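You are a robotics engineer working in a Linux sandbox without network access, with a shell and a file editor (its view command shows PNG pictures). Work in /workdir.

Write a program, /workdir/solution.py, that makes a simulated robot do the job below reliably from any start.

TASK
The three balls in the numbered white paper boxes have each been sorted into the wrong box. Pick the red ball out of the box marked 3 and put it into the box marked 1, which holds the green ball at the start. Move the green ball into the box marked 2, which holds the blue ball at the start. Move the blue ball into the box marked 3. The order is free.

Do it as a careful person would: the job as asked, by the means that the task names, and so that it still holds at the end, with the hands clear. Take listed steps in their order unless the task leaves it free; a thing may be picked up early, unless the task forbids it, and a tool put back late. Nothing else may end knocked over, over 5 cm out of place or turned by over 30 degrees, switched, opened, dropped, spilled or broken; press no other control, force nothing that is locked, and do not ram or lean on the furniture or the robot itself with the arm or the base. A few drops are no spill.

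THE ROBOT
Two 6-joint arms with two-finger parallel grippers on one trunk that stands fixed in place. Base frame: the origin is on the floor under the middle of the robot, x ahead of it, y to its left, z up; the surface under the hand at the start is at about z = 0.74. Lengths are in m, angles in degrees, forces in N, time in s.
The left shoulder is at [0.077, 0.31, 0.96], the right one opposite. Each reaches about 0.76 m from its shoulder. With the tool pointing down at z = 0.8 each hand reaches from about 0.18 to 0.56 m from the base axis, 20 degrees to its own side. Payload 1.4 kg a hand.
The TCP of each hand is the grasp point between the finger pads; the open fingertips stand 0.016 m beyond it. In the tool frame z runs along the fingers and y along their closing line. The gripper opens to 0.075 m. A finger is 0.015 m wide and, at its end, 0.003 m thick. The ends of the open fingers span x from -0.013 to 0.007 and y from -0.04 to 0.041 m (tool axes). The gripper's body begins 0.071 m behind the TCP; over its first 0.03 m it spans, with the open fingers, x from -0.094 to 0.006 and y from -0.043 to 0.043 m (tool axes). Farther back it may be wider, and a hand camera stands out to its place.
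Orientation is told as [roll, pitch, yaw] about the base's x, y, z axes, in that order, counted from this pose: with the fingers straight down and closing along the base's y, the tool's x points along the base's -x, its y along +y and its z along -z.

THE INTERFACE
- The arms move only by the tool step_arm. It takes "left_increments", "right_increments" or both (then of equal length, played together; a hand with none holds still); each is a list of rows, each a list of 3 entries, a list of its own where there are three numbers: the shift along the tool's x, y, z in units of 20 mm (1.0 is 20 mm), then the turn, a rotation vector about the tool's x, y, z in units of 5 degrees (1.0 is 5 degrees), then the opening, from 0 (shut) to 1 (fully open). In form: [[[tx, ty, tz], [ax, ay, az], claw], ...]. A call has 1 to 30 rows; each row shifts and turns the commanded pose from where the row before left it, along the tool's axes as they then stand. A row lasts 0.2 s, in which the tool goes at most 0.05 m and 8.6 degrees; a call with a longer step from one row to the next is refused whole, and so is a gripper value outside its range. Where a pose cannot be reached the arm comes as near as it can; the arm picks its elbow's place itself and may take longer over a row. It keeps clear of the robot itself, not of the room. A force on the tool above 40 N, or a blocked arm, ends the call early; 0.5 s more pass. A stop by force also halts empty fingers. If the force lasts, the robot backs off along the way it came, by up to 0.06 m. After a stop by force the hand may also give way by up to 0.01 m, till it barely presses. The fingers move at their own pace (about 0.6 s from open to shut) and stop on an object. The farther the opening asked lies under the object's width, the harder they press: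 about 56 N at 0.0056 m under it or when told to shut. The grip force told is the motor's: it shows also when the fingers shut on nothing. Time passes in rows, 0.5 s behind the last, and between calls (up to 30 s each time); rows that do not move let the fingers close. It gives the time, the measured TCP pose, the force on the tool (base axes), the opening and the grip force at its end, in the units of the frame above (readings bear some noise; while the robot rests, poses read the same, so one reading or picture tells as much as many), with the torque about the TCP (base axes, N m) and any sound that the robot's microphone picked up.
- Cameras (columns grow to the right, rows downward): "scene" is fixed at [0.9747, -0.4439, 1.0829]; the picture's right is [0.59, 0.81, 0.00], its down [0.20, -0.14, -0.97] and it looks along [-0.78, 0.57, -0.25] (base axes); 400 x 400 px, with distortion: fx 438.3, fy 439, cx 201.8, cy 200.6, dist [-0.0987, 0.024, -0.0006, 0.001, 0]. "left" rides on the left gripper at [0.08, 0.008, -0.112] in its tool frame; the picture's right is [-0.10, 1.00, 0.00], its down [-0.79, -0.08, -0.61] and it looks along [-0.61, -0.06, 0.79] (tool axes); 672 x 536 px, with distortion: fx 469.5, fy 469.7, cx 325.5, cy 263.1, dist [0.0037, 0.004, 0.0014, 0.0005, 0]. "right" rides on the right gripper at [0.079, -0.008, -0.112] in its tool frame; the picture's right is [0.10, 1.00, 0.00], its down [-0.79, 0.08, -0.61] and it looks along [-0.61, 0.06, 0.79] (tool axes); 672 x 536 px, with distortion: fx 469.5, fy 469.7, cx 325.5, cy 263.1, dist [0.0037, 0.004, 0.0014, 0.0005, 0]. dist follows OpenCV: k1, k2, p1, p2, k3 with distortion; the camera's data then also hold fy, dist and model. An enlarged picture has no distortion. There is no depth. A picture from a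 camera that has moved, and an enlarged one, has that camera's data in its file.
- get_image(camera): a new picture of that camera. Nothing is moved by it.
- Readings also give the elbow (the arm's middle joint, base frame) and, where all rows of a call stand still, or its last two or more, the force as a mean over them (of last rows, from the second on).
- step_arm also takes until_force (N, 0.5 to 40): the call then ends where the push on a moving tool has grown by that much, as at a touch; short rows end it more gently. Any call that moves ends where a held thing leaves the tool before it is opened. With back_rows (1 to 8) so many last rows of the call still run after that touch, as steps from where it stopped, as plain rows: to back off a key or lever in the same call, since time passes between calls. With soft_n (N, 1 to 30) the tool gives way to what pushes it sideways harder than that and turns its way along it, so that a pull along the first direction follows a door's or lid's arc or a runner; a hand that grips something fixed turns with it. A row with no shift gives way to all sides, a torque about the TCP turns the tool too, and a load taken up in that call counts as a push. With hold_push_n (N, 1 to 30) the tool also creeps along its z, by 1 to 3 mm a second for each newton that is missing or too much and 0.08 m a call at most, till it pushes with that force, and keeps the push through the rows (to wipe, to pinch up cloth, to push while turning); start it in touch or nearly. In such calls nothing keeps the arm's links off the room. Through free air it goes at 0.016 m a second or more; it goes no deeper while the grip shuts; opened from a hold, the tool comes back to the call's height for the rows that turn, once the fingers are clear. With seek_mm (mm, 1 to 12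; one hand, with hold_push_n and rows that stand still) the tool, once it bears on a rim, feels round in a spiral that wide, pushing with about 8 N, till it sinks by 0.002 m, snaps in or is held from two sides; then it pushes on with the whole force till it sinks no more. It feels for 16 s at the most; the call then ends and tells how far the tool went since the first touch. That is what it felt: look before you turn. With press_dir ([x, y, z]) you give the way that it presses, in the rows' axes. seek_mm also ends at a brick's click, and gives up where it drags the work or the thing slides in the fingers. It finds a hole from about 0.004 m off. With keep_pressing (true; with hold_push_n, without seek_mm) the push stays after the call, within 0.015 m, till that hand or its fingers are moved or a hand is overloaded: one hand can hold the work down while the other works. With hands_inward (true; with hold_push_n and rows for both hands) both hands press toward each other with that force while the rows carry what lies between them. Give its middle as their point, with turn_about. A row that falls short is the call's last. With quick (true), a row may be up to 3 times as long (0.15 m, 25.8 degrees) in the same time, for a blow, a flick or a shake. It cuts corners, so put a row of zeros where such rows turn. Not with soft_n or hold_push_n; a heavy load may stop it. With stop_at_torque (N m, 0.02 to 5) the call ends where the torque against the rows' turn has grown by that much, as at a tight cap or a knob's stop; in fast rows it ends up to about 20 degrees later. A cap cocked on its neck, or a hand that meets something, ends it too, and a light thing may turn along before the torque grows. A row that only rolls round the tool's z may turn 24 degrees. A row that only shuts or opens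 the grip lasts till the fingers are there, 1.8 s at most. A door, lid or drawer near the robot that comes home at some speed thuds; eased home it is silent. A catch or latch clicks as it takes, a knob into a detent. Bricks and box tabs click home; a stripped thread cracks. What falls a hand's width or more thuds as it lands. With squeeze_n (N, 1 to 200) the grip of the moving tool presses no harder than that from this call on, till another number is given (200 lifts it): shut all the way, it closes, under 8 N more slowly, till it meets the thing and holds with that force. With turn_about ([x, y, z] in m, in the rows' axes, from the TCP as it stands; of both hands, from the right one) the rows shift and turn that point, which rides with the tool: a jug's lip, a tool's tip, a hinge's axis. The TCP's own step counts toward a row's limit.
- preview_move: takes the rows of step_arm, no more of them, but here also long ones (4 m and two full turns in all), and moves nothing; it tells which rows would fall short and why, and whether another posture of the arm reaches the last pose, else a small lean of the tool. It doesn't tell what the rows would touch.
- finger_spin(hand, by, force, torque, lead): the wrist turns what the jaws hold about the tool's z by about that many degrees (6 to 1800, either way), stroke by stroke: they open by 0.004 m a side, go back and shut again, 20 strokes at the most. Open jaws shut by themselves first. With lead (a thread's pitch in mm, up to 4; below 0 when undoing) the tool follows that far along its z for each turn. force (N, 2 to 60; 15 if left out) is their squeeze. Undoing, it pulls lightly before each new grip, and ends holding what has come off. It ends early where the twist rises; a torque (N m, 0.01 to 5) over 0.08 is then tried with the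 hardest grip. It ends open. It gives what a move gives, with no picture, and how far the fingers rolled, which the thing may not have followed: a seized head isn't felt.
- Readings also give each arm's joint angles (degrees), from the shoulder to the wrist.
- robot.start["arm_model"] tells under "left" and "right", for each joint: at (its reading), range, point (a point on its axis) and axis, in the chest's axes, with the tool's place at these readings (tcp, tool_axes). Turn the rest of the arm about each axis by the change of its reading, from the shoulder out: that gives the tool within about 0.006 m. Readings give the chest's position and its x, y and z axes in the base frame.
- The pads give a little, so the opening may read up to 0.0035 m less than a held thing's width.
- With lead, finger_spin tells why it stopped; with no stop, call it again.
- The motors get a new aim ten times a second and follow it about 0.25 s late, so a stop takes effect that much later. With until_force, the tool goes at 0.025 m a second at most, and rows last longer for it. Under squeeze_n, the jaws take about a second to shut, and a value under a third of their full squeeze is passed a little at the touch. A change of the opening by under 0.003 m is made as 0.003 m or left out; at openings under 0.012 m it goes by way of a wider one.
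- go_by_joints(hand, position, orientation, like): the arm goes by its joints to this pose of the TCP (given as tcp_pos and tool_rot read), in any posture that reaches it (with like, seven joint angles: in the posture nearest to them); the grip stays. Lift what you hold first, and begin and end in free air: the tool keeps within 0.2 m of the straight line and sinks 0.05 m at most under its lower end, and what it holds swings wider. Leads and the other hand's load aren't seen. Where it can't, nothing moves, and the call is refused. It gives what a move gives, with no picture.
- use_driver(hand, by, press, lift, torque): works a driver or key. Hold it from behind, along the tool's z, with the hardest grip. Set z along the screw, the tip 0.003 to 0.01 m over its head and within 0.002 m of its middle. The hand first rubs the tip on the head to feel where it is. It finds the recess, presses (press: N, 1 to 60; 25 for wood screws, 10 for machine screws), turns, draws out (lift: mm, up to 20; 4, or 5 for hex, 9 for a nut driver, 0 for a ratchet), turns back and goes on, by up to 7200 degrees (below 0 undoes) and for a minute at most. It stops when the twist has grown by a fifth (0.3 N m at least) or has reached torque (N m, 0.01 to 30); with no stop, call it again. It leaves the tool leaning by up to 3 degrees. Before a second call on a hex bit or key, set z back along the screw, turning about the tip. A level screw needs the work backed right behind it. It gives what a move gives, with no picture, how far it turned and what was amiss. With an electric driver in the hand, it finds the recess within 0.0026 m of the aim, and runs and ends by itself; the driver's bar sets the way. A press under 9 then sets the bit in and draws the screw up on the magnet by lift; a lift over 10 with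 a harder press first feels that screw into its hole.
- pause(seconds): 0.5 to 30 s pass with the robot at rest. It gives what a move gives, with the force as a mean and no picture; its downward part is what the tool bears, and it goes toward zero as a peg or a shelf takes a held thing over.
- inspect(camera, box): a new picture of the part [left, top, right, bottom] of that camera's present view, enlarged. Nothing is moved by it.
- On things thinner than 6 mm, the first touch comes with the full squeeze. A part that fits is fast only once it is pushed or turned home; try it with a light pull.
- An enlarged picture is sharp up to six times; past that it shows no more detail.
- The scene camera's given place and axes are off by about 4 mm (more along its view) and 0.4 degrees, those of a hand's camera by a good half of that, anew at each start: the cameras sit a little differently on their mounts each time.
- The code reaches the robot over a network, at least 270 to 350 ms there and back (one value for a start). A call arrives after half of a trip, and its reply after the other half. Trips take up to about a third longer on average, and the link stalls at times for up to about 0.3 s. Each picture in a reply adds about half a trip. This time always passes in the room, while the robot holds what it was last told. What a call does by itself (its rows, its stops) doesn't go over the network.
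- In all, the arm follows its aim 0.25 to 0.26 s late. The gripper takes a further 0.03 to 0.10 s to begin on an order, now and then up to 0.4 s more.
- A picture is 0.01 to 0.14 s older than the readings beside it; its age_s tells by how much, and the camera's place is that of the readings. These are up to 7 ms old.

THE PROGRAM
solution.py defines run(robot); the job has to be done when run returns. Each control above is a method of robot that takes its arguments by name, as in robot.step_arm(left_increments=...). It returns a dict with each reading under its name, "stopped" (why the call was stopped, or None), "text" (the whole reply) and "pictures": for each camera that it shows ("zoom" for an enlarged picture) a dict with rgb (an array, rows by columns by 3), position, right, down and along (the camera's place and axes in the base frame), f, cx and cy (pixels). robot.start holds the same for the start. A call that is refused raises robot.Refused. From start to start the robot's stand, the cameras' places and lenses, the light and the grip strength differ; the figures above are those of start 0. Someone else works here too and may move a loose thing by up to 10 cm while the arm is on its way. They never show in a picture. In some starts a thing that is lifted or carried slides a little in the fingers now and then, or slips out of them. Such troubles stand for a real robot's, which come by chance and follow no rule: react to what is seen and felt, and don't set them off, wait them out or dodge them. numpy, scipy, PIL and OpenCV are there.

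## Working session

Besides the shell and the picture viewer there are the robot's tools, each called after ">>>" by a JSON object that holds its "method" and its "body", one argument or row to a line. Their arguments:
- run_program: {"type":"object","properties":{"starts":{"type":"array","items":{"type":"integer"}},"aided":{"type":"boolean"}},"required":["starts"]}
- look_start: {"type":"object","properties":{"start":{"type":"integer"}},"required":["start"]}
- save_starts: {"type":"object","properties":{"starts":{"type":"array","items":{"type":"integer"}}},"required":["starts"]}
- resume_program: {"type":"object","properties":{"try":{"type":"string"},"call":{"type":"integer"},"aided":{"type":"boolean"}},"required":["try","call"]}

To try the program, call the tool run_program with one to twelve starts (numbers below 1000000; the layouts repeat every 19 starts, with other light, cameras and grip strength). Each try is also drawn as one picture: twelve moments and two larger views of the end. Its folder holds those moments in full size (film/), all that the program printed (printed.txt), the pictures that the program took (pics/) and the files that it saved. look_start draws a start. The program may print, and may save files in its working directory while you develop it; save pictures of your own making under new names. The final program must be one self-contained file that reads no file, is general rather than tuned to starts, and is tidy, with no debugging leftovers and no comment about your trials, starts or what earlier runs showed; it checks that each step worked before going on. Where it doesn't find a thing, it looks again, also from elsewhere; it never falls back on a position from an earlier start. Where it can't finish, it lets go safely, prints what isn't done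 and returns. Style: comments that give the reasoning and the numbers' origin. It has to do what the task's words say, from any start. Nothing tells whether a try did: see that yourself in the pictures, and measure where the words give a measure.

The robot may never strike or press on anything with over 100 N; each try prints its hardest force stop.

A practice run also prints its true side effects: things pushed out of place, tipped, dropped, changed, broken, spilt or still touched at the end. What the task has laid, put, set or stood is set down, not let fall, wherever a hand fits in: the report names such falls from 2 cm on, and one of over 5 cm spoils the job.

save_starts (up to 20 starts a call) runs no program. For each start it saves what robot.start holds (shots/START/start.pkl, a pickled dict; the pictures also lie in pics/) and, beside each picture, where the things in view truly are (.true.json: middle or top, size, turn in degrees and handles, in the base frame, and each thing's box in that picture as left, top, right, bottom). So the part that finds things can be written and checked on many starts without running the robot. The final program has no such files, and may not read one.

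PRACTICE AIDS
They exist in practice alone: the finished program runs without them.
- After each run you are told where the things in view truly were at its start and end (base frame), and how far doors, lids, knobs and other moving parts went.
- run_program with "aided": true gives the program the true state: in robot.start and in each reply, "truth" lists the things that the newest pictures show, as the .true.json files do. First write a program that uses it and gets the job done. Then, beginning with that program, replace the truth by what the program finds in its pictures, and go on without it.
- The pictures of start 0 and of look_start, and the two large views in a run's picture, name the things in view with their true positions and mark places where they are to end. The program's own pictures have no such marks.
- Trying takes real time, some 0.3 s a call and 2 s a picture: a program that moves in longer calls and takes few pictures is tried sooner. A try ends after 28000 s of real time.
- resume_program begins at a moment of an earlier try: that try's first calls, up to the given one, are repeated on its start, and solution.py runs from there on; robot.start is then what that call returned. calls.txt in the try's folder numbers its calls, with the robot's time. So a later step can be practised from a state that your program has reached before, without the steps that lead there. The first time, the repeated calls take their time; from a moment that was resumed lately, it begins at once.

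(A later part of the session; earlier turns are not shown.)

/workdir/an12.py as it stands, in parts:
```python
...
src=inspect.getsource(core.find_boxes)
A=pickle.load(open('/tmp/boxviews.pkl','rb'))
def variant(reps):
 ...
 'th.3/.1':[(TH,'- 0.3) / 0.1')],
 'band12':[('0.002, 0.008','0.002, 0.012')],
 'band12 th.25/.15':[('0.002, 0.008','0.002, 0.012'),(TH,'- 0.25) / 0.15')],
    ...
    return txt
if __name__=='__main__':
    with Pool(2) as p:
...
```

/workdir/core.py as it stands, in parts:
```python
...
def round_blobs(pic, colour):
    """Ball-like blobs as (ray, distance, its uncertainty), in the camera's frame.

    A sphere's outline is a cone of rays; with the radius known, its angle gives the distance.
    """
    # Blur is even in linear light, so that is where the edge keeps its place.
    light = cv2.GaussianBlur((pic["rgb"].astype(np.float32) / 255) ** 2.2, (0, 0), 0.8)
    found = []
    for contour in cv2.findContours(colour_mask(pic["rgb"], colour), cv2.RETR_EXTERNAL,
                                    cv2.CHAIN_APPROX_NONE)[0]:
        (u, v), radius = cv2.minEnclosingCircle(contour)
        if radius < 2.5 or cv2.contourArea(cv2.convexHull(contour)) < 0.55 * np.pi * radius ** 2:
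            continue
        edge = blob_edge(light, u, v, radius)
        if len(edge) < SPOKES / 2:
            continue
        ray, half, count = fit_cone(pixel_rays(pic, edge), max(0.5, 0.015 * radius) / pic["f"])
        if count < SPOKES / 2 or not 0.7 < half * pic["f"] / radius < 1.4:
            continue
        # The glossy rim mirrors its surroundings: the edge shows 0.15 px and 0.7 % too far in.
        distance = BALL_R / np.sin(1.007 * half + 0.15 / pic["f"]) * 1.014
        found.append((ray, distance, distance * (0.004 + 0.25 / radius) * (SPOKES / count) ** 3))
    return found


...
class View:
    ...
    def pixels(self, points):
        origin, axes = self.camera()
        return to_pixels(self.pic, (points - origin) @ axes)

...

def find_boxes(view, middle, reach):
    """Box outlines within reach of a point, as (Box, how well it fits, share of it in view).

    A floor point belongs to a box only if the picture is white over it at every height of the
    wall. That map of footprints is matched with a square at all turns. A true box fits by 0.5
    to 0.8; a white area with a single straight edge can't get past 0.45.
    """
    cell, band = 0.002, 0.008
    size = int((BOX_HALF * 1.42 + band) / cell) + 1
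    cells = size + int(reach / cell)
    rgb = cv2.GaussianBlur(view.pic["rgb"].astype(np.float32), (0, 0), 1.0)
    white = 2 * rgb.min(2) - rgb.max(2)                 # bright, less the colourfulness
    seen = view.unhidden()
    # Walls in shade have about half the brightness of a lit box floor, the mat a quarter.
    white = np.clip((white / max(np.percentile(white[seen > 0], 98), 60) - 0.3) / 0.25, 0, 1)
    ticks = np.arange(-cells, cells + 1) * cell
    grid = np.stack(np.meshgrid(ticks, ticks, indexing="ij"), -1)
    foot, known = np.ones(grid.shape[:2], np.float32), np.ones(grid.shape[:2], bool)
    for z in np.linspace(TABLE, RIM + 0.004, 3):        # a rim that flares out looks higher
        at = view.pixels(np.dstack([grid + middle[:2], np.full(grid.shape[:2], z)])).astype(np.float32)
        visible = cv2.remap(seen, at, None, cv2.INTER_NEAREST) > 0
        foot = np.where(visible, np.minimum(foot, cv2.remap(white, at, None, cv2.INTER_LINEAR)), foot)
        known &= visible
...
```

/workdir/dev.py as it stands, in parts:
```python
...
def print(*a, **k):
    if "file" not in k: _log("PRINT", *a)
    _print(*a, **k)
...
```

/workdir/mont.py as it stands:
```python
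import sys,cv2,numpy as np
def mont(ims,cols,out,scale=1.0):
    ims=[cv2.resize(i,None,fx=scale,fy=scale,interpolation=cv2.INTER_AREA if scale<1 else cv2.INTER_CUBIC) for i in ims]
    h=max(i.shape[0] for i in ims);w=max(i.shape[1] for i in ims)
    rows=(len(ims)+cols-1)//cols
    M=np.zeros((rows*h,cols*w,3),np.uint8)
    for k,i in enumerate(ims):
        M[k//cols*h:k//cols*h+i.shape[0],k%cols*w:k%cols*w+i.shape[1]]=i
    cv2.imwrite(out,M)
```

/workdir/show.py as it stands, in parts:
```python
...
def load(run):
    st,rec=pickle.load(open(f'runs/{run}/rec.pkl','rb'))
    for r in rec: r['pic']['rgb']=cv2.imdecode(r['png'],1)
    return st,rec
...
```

View /tmp/a.png

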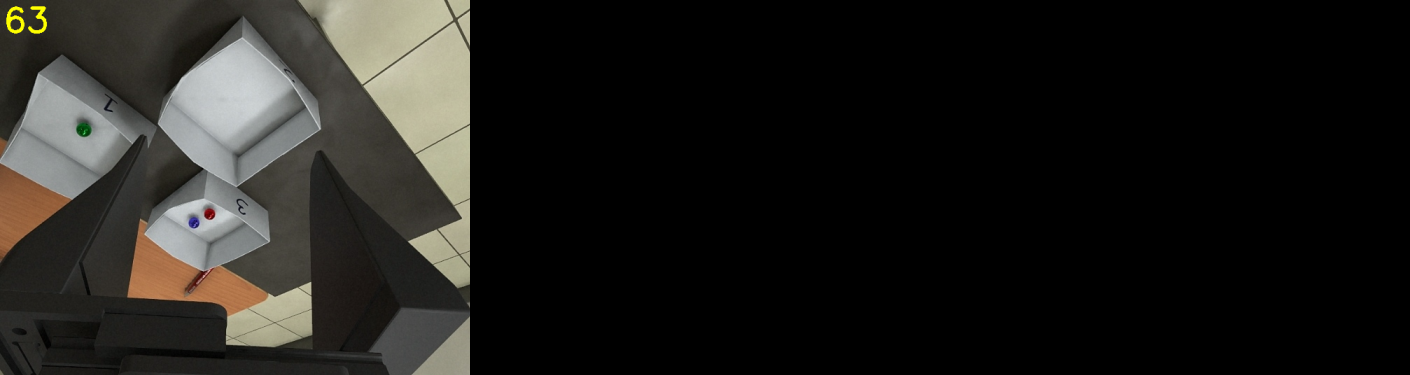

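```bash
cd /workdir && grep -E "balls" runs/008_start8/dev.txt | sed -E 's/ +/ /g' | cut -c1-260 | awk 'NR<=12 || (NR>=20 && NR<=34)'; for r in runs/00[789]*; do echo $r $(grep CHOOSE $r/dev.txt | awk '{print $4}' | tr '\n' ' ') first: $(grep -m1 " move " $r/dev.txt | awk '{print $4}'); done
```

```text
[0 0.0] balls g[ 513.1 -124.7 750.6][ 514. -124.6]~21.5 b[378.6 -30.5 748.6][378.2 -30.8]~12.0 err [-0. -0. -0.1 -0.3 0. ] [ 0.3 -0.9 1.3] mount [ 1.9 -1.8 1.8] 1
[0 0.0] balls g[ 519.7 -129.8 757.8][ 526.9 -136.3]~38.7 b[384. -48.7 746.1][382.5 -46.9]~18.7 r[516. 47.5 752.2][518.2 46.8]~17.9 err [ 0.2 0.2 2.4 0.3 -0. ] [ 9.8 -4.8 -5.6] mount [0. 0. 0.] 0
[4 7.3] balls g[ 513.4 -137. 749.9][ 513.7 -137.3]~8.5 err [0.2 0.2 3. 0.2 1.5] [11.7 -7.3 -4.6] mount [2. 1.3 0.7] 1
[5 7.3] balls g[ 516.9 -140.2 748.1][ 516. -139.1]~7.0 err [0.2 0.2 2.8 0.1 1.6] [10.9 -7.4 -4.3] mount [2. 1.3 0.7] 1
[8 12.1] balls g[ 507.8 -132. 755.7][ 512.6 -136.4]~24.9 b[374.2 -47. 745.2][372.9 -45.3]~8.2 r[513.2 44.5 747.2][511.4 44.6]~14.3 err [0.7 0.3 3.1 0. 1.5] [12.1 -8.3 4.3] mount [2. 1.3 0.7] 1
[9 12.1] balls b[373.1 -45.2 750. ][373.3 -45.4]~3.9 err [0.7 0.3 3.1 0. 1.5] [12. -8.2 3.2] mount [2. 1.3 0.7] 1
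[12 17.1] balls g[ 513.8 -128.1 753.6][ 515.6 -131.7]~13.2 r[515.6 49.2 747.6][514.7 49.7]~9.3 err [ 1.5 -0. 3.5 -0.4 1.2] [11.6 -9.1 9.8] mount [2. 1.3 0.7] 2
[13 17.1] balls r[515.8 49.4 748.4][515.3 49.6]~3.8 err [ 1.4 -0. 3.5 -0.4 1.2] [11.7 -9.1 10.2] mount [2. 1.3 0.7] 2
[17 31.4] balls g[ 512.7 -133.3 749.7][ 512.9 -133.5]~9.8 b[373.3 -43.2 750.2][373.4 -43.6]~3.6 err [ 1.1 -0.5 4.2 -0.3 1.3] [12.7 -9.5 5.5] mount [2. 1.3 0.7] 4
[18 31.4] balls b[374. -42.7 751.4][374.1 -43.9]~1.7 err [ 0.8 -0.6 4.3 -0.2 1.3] [12.9 -9.4 2.2] mount [2. 1.3 0.7] 4
[21 36.3] balls b[375. -42.8 750.3][375. -43.5]~1.5 err [ 0.7 -0.6 4.4 -0.2 1.3] [12.9 -9.4 0.5] mount [2. 1.3 0.7] 4
[25 41.4] balls b[376. -42.2 750.1][376.1 -42.8]~2.0 err [ 0.7 -0.7 4.4 -0.2 1.3] [12.8 -9.4 -0.1] mount [2. 1.3 0.7] 4
[63 102.2] balls g[ 397.8 -225.3 748. ][ 397.3 -224.8]~16.4 b[492.9 -80.3 699.5][465.8 -85. ]~32.2 r[468.2 -65.9 710.9][449.1 -71.2]~16.0 err [ 0. 0.4 19.4 -7. 23.9] [73.4 4.9 8.2] mount [ 1.9 -1.8 1.8] 1
[64 102.2] balls b[507.6 -13.3 741. ][501.7 -16.4]~8.7 r[484.3 -0.5 749.6][484.3 -0.5]~7.1 err [ 0.1 0.5 7.3 -14.9 22.3] [ 43.9 -37. 32.9] mount [ 1.9 -1.8 1.8] 1
[67 107.3] balls r[519.1 55. 748.6][518.3 54.4]~13.5 err [ 0. 0.1 0.4 -0.6 0.5] [ 2.5 -0.8 4.2] mount [ 1.2 -1.3 2.9] 2
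[70 112.0] balls g[ 512.2 -127.5 747.2][ 510.4 -127.5]~20.7 b[546.2 49.1 748.1][544.9 48.2]~37.6 r[514.9 49.8 752.4][517.3 51.7]~15.2 err [ 0. 0.1 0.5 -0.7 0.4] [ 3.4 -0.7 4.9] mount [ 1.2 -1.3 2.9] 2
[73 116.8] balls g[ 519.7 -120.1 746.9][ 518.5 -120.9]~8.6 b[548.5 60.2 746.7][546.9 57.6]~19.5 r[517.1 57.1 752.5][518.5 59.9]~19.4 err [ 0.3 -0. -0.6 -0.1 -1.7] [-2.1 -0.1 4.1] mount [ 1.2 -1.2 3.2] 3
[74 116.8] balls g[ 519.6 -119.9 747.9][ 518.8 -120.4]~5.5 err [ 0.3 -0. -0.5 -0.1 -1.8] [-1.9 -0. 4.4] mount [ 1.2 -1.2 3.2] 3
[77 122.2] balls b[548.1 64.1 746.3][546. 62.3]~9.8 r[517.6 64.2 749.3][517.4 64.1]~9.8 err [ 0.3 -0.3 -0.2 -0.4 -2.1] [-1.1 -0.3 4. ] mount [ 1.2 -1.2 3.1] 4
[78 122.2] balls b[543.9 60.9 751. ][544.8 61.7]~5.6 r[516.1 63.3 750.3][516.5 63.7]~4.6 err [ 0.5 -0.3 -0.2 -0.4 -2.1] [-1.4 -0.4 5.2] mount [ 1.2 -1.2 3.1] 4
[79 122.2] balls b[543.6 60.7 750.9][544.5 61.4]~5.6 r[516.2 63.4 749.5][516.2 63.4]~5.8 err [ 0.6 -0.3 -0.2 -0.4 -2.1] [-1.5 -0.5 5.8] mount [ 1.2 -1.2 3.1] 4
[83 131.6] balls g[ 519.7 -121. 747.6][ 518.6 -121.2]~3.4 err [ 0.7 -0.1 -0.4 -0.3 -2. ] [-1.8 -0.4 7.5] mount [ 1.2 -1.2 3.1] 6
[84 131.6] balls g[ 518.5 -121.1 749.8][ 518.7 -121.1]~2.5 err [ 0.7 -0.1 -0.4 -0.3 -2. ] [-1.8 -0.4 7.3] mount [ 1.2 -1.2 3.1] 6
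[87 136.8] balls g[ 518. -121.4 750.1][ 518.5 -121.4]~1.9 err [ 0.6 -0.2 -0.4 -0.3 -2. ] [-1.8 -0.5 6.4] mount [ 1.2 -1.2 3.1] 6
[90 140.8] balls g[ 518.3 -121.4 749.6][ 518.4 -121.4]~1.4 err [ 0.6 -0.2 -0.4 -0.3 -2. ] [-1.9 -0.5 6.1] mount [ 1.2 -1.2 3.1] 6
[99 156.2] balls err [ 0.6 -0.2 -0.4 -0.3 -2. ] [-1.9 -0.5 6.1] mount [ 1.2 -1.2 3.1] 8
[110 172.8] balls g[379.7 -30. 750.5][380.1 -29.7]~10.5 r[514.1 60.7 752.4][516.5 62.6]~30.3 err [ 0.6 -0.2 -0.4 -0.3 -2. ] [-1.8 -0.4 6. ] mount [ 1.2 -1.3 3.1] 10
runs/007_start0 right right right first: r
runs/007_start1 right right right first: l
runs/007_start2 right right right first: r
runs/008_start10 right right right first: r
runs/008_start11 right right right right first: r
runs/008_start3 left left left first: r
runs/008_start4 right right right first: r
runs/008_start5 right right right right first: l
runs/008_start7 right right right first: r
runs/008_start8 left right right right first: r
runs/008_start9 right right right first: l
runs/009_start11 right right right first: r
runs/009_start12 right right right first: r
runs/009_start13 right right right first: l
runs/009_start14 right right right first: r
runs/009_start15 right right right first: r
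runs/009_start5 right right right first: l
```

```bash
cd /workdir && cat > an13.py <<'EOF'
import sys,re,numpy as np,cv2,inspect,pickle,os
import core
from multiprocessing import Pool
np.set_printoptions(precision=2,suppress=True,linewidth=200)
src=inspect.getsource(core.find_boxes)
A=[a for a in pickle.load(open('/tmp/boxviews.pkl','rb')) if (a['run'],a['n']) not in [('008_start8',63),('009_start5',145)]]
def variant(reps):
    s=src
    for a,b in reps:
        assert a in s,a
        s=s.replace(a,b)
    ns=dict(vars(core)); exec(s,ns); return ns['find_boxes']
TH='- 0.3) / 0.25'
VAR={'%.2f/%.2f'%(t,w):[('0.002, 0.008','0.002, 0.012'),(TH,'- %f) / %f'%(t,w))] for t,w in [(0.15,0.1),(0.2,0.1),(0.25,0.1),(0.3,0.1),(0.35,0.1),(0.25,0.2)]}
def work(name):
    f=variant(VAR[name]); txt=name+'\n'; rows=[]; off=[]
    rng=np.random.default_rng(0)
    for a in A:
        o=f(a['view'],a['c'],0.01)
        rows.append([o[0][1],o[0][2]] if o else [0,0])
        if not a['far']:
            for d in (0.025,0.04):
                t=rng.uniform(0,6.28); o=f(a['view'],a['c']+d*np.array([np.cos(t),np.sin(t)]),0.01); off.append(o[0][1] if o else 0)
    rows=np.array(rows); off=np.array(off).reshape(-1,2)
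    for far in(True,False):
        m=np.array([a['far']==far for a in A]); r=rows[m]
        txt+='  %s fit pct0/1/5/50 %s share pct %s\n'%('far ' if far else 'near',np.percentile(r[:,0],[0,1,5,50]),np.percentile(r[:,1],[0,5,50]))
    txt+='  displaced 25mm pct50/75/90 %s  40mm %s\n'%(np.percentile(off[:,0],[50,75,90]),np.percentile(off[:,1],[50,75,90]))
    txt+='  worst '+str([(A[k]['run'],A[k]['n'],float(round(rows[k,0],2))) for k in np.argsort(rows[:,0])[:4]])
    return txt
if __name__=='__main__':
    with Pool(2) as p:
        for t in p.imap(work,sys.argv[1:] or list(VAR)): print(t,flush=True)
EOF
time OMP_NUM_THREADS=1 python3 an13.py
```

```text
0.15/0.10
  far  fit pct0/1/5/50 [0.39 0.41 0.45 0.66] share pct [0.72 0.82 0.85]
  near fit pct0/1/5/50 [0.   0.   0.29 0.69] share pct [0.   0.41 0.56]
  displaced 25mm pct50/75/90 [0.41 0.52 0.65]  40mm [0.32 0.39 0.47]
  worst [('007_start0', 35, 0.0), ('008_start5', 39, 0.0), ('009_start5', 22, 0.0), ('008_start7', 33, 0.22)]
0.20/0.10
  far  fit pct0/1/5/50 [0.43 0.46 0.54 0.75] share pct [0.73 0.82 0.86]
  near fit pct0/1/5/50 [0.   0.26 0.34 0.75] share pct [0.   0.42 0.56]
  displaced 25mm pct50/75/90 [0.43 0.52 0.67]  40mm [0.3  0.41 0.47]
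  worst [('009_start5', 22, 0.0), ('007_start1', 35, 0.26), ('008_start7', 33, 0.27), ('009_start12', 36, 0.31)]
0.25/0.10
  far  fit pct0/1/5/50 [0.53 0.57 0.65 0.81] share pct [0.74 0.82 0.86]
  near fit pct0/1/5/50 [0.   0.32 0.42 0.78] share pct [0.   0.43 0.56]
  displaced 25mm pct50/75/90 [0.43 0.56 0.67]  40mm [0.29 0.4  0.48]
  worst [('009_start5', 22, 0.0), ('007_start1', 35, 0.32), ('009_start12', 36, 0.34), ('007_start2', 37, 0.37)]
0.30/0.10
  far  fit pct0/1/5/50 [0.6  0.64 0.68 0.81] share pct [0.75 0.82 0.86]
  near fit pct0/1/5/50 [0.4  0.41 0.46 0.76] share pct [0.3  0.44 0.57]
  displaced 25mm pct50/75/90 [0.43 0.56 0.65]  40mm [0.28 0.39 0.47]
  worst [('009_start12', 36, 0.4000000059604645), ('007_start2', 37, 0.4099999964237213), ('008_start5', 109, 0.4099999964237213), ('009_start5', 22, 0.4300000071525574)]
0.35/0.10
  far  fit pct0/1/5/50 [0.51 0.57 0.6  0.76] share pct [0.74 0.82 0.86]
  near fit pct0/1/5/50 [0.35 0.37 0.45 0.71] share pct [0.25 0.44 0.58]
  displaced 25mm pct50/75/90 [0.42 0.54 0.59]  40mm [0.27 0.38 0.44]
  worst [('008_start5', 79, 0.3499999940395355), ('008_start5', 109, 0.3700000047683716), ('008_start5', 69, 0.3799999952316284), ('009_start12', 36, 0.41999998688697815)]
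0.25/0.20
  far  fit pct0/1/5/50 [0.58 0.6  0.65 0.79] share pct [0.74 0.82 0.86]
  near fit pct0/1/5/50 [0.38 0.4  0.44 0.75] share pct [0.29 0.44 0.57]
  displaced 25mm pct50/75/90 [0.42 0.55 0.64]  40mm [0.28 0.38 0.46]
  worst [('009_start12', 36, 0.3799999952316284), ('008_start5', 109, 0.4000000059604645), ('009_start5', 22, 0.4000000059604645), ('007_start2', 37, 0.4099999964237213)]
real	3m6.933s
user	6m1.829s
sys	0m6.529s
```

```bash
cd /workdir && sed -i 's/cell, band = 0.002, 0.008/cell, band = 0.002, 0.012/; s|- 0.3) / 0.25, 0, 1)|- 0.28) / 0.14, 0, 1)|' core.py && cat > an14.py <<'EOF'
import sys,re,numpy as np,cv2,inspect,pickle,os
import core
from multiprocessing import Pool
np.set_printoptions(precision=2,suppress=True,linewidth=200)
src=inspect.getsource(core.find_boxes)
A=[a for a in pickle.load(open('/tmp/boxviews.pkl','rb')) if not a['far']]
ns=dict(vars(core)); exec(src.replace("    found = []\n","    return grid,scores,cv2.filter2D(known, -1, abs(kernels[15]), borderType=cv2.BORDER_CONSTANT)\n"),ns); f=ns['find_boxes']
def work(a):
    grid,scores,share=f(a['view'],a['c'],0.12)
    best=scores.max(0); g=grid+a['c']
    ok=np.ones(best.shape,bool)
    for k,c in enumerate(a['all']):
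        if k!=a['i']: ok&=np.linalg.norm(g-c,axis=-1)>0.09
    out=[]
    for d in (0,0.02,0.03,0.05,0.08):
        for t in np.arange(8)*np.pi/4:
            e=a['c']+d*np.array([np.cos(t),np.sin(t)]); r=np.linalg.norm(g-e,axis=-1)
            here=np.where(r<0.01,scores[13:18].max(0),-1); k=np.unravel_index(here.argmax(),here.shape)
            out.append((here[k]/max(share[k],0.05),here[k],np.where((r<0.11)&ok,best,-1).max()))
    return np.array(out).reshape(5,8,3)
if __name__=='__main__':
    with Pool(2) as p: R=np.array(p.map(work,A))
    np.save('/tmp/R.npy',R)
    for j,d in enumerate((0,20,30,50,80)):
        r=R[:,j].reshape(-1,3); q=[0,5,25,50,75,95,100]
        print(d,'fit',np.percentile(r[:,0],q),'ratio',np.percentile(r[:,1]/r[:,2],q))
    for th in (0.6,0.7,0.75,0.8,0.85):
        print(th,[float(np.mean(((R[:,j,:,1]/R[:,j,:,2]<th)|(R[:,j,:,0]<0.35))).round(2)) for j in range(5)])
    print([(A[k]['run'],A[k]['n']) for k in np.argsort(R[:,0,0,1]/R[:,0,0,2])[:8]])
EOF
time OMP_NUM_THREADS=1 python3 an14.py
```

```text
0 fit [0.38 0.45 0.66 0.76 0.81 0.85 0.9 ] ratio [0.61 0.71 1.   1.   1.   1.   1.  ]
20 fit [0.07 0.28 0.38 0.5  0.61 0.72 0.91] ratio [0.13 0.41 0.55 0.68 0.81 0.93 1.  ]
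30 fit [-0.13  0.16  0.25  0.32  0.44  0.61  0.8 ] ratio [-0.08  0.22  0.34  0.45  0.59  0.79  0.99]
50 fit [-0.33 -0.03  0.06  0.13  0.27  0.51  0.97] ratio [-0.16 -0.03  0.08  0.18  0.32  0.62  1.  ]
80 fit [-0.33 -0.18 -0.07  0.03  0.17  0.45  1.06] ratio [-0.84 -0.27 -0.09  0.03  0.13  0.4   0.96]
0.6 [0.0, 0.37, 0.78, 0.96, 1.0]
0.7 [0.04, 0.55, 0.88, 0.99, 1.0]
0.75 [0.06, 0.64, 0.92, 0.99, 1.0]
0.8 [0.11, 0.74, 0.96, 1.0, 1.0]
0.85 [0.13, 0.84, 0.99, 1.0, 1.0]
[('008_start4', 39), ('007_start1', 35), ('009_start5', 53), ('008_start5', 109), ('009_start12', 36), ('008_start9', 35), ('008_start3', 38), ('008_start7', 33)]
real	0m13.618s
user	0m25.413s
sys	0m0.495s
```

```bash
cd /workdir && cat > an15.py <<'EOF'
import pickle,numpy as np,cv2,core
from mont import mont
A=pickle.load(open('/tmp/boxviews.pkl','rb'))
L=[('008_start4', 39), ('007_start1', 35), ('009_start5', 53), ('008_start5', 109), ('009_start12', 36), ('009_start5', 22)]
ims=[]
for key in L:
    a=[a for a in A if (a['run'],a['n'])==key][0]; v=a['view']; im=v.pic['rgb'][:,:,::-1].copy()
    for z in (core.TABLE,core.RIM):
        q=np.array([[*(a['c']+0.055*np.array(s)),z] for s in((1,1),(1,-1),(-1,-1),(-1,1))])
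        cv2.polylines(im,[v.pixels(q).astype(np.int32)],True,(0,255,255) if z<0.75 else (0,0,255),1)
    ims.append(im)
mont(ims,3,'/tmp/a.png',0.65)
EOF
python3 an15.py
```

```text
(no output)
```

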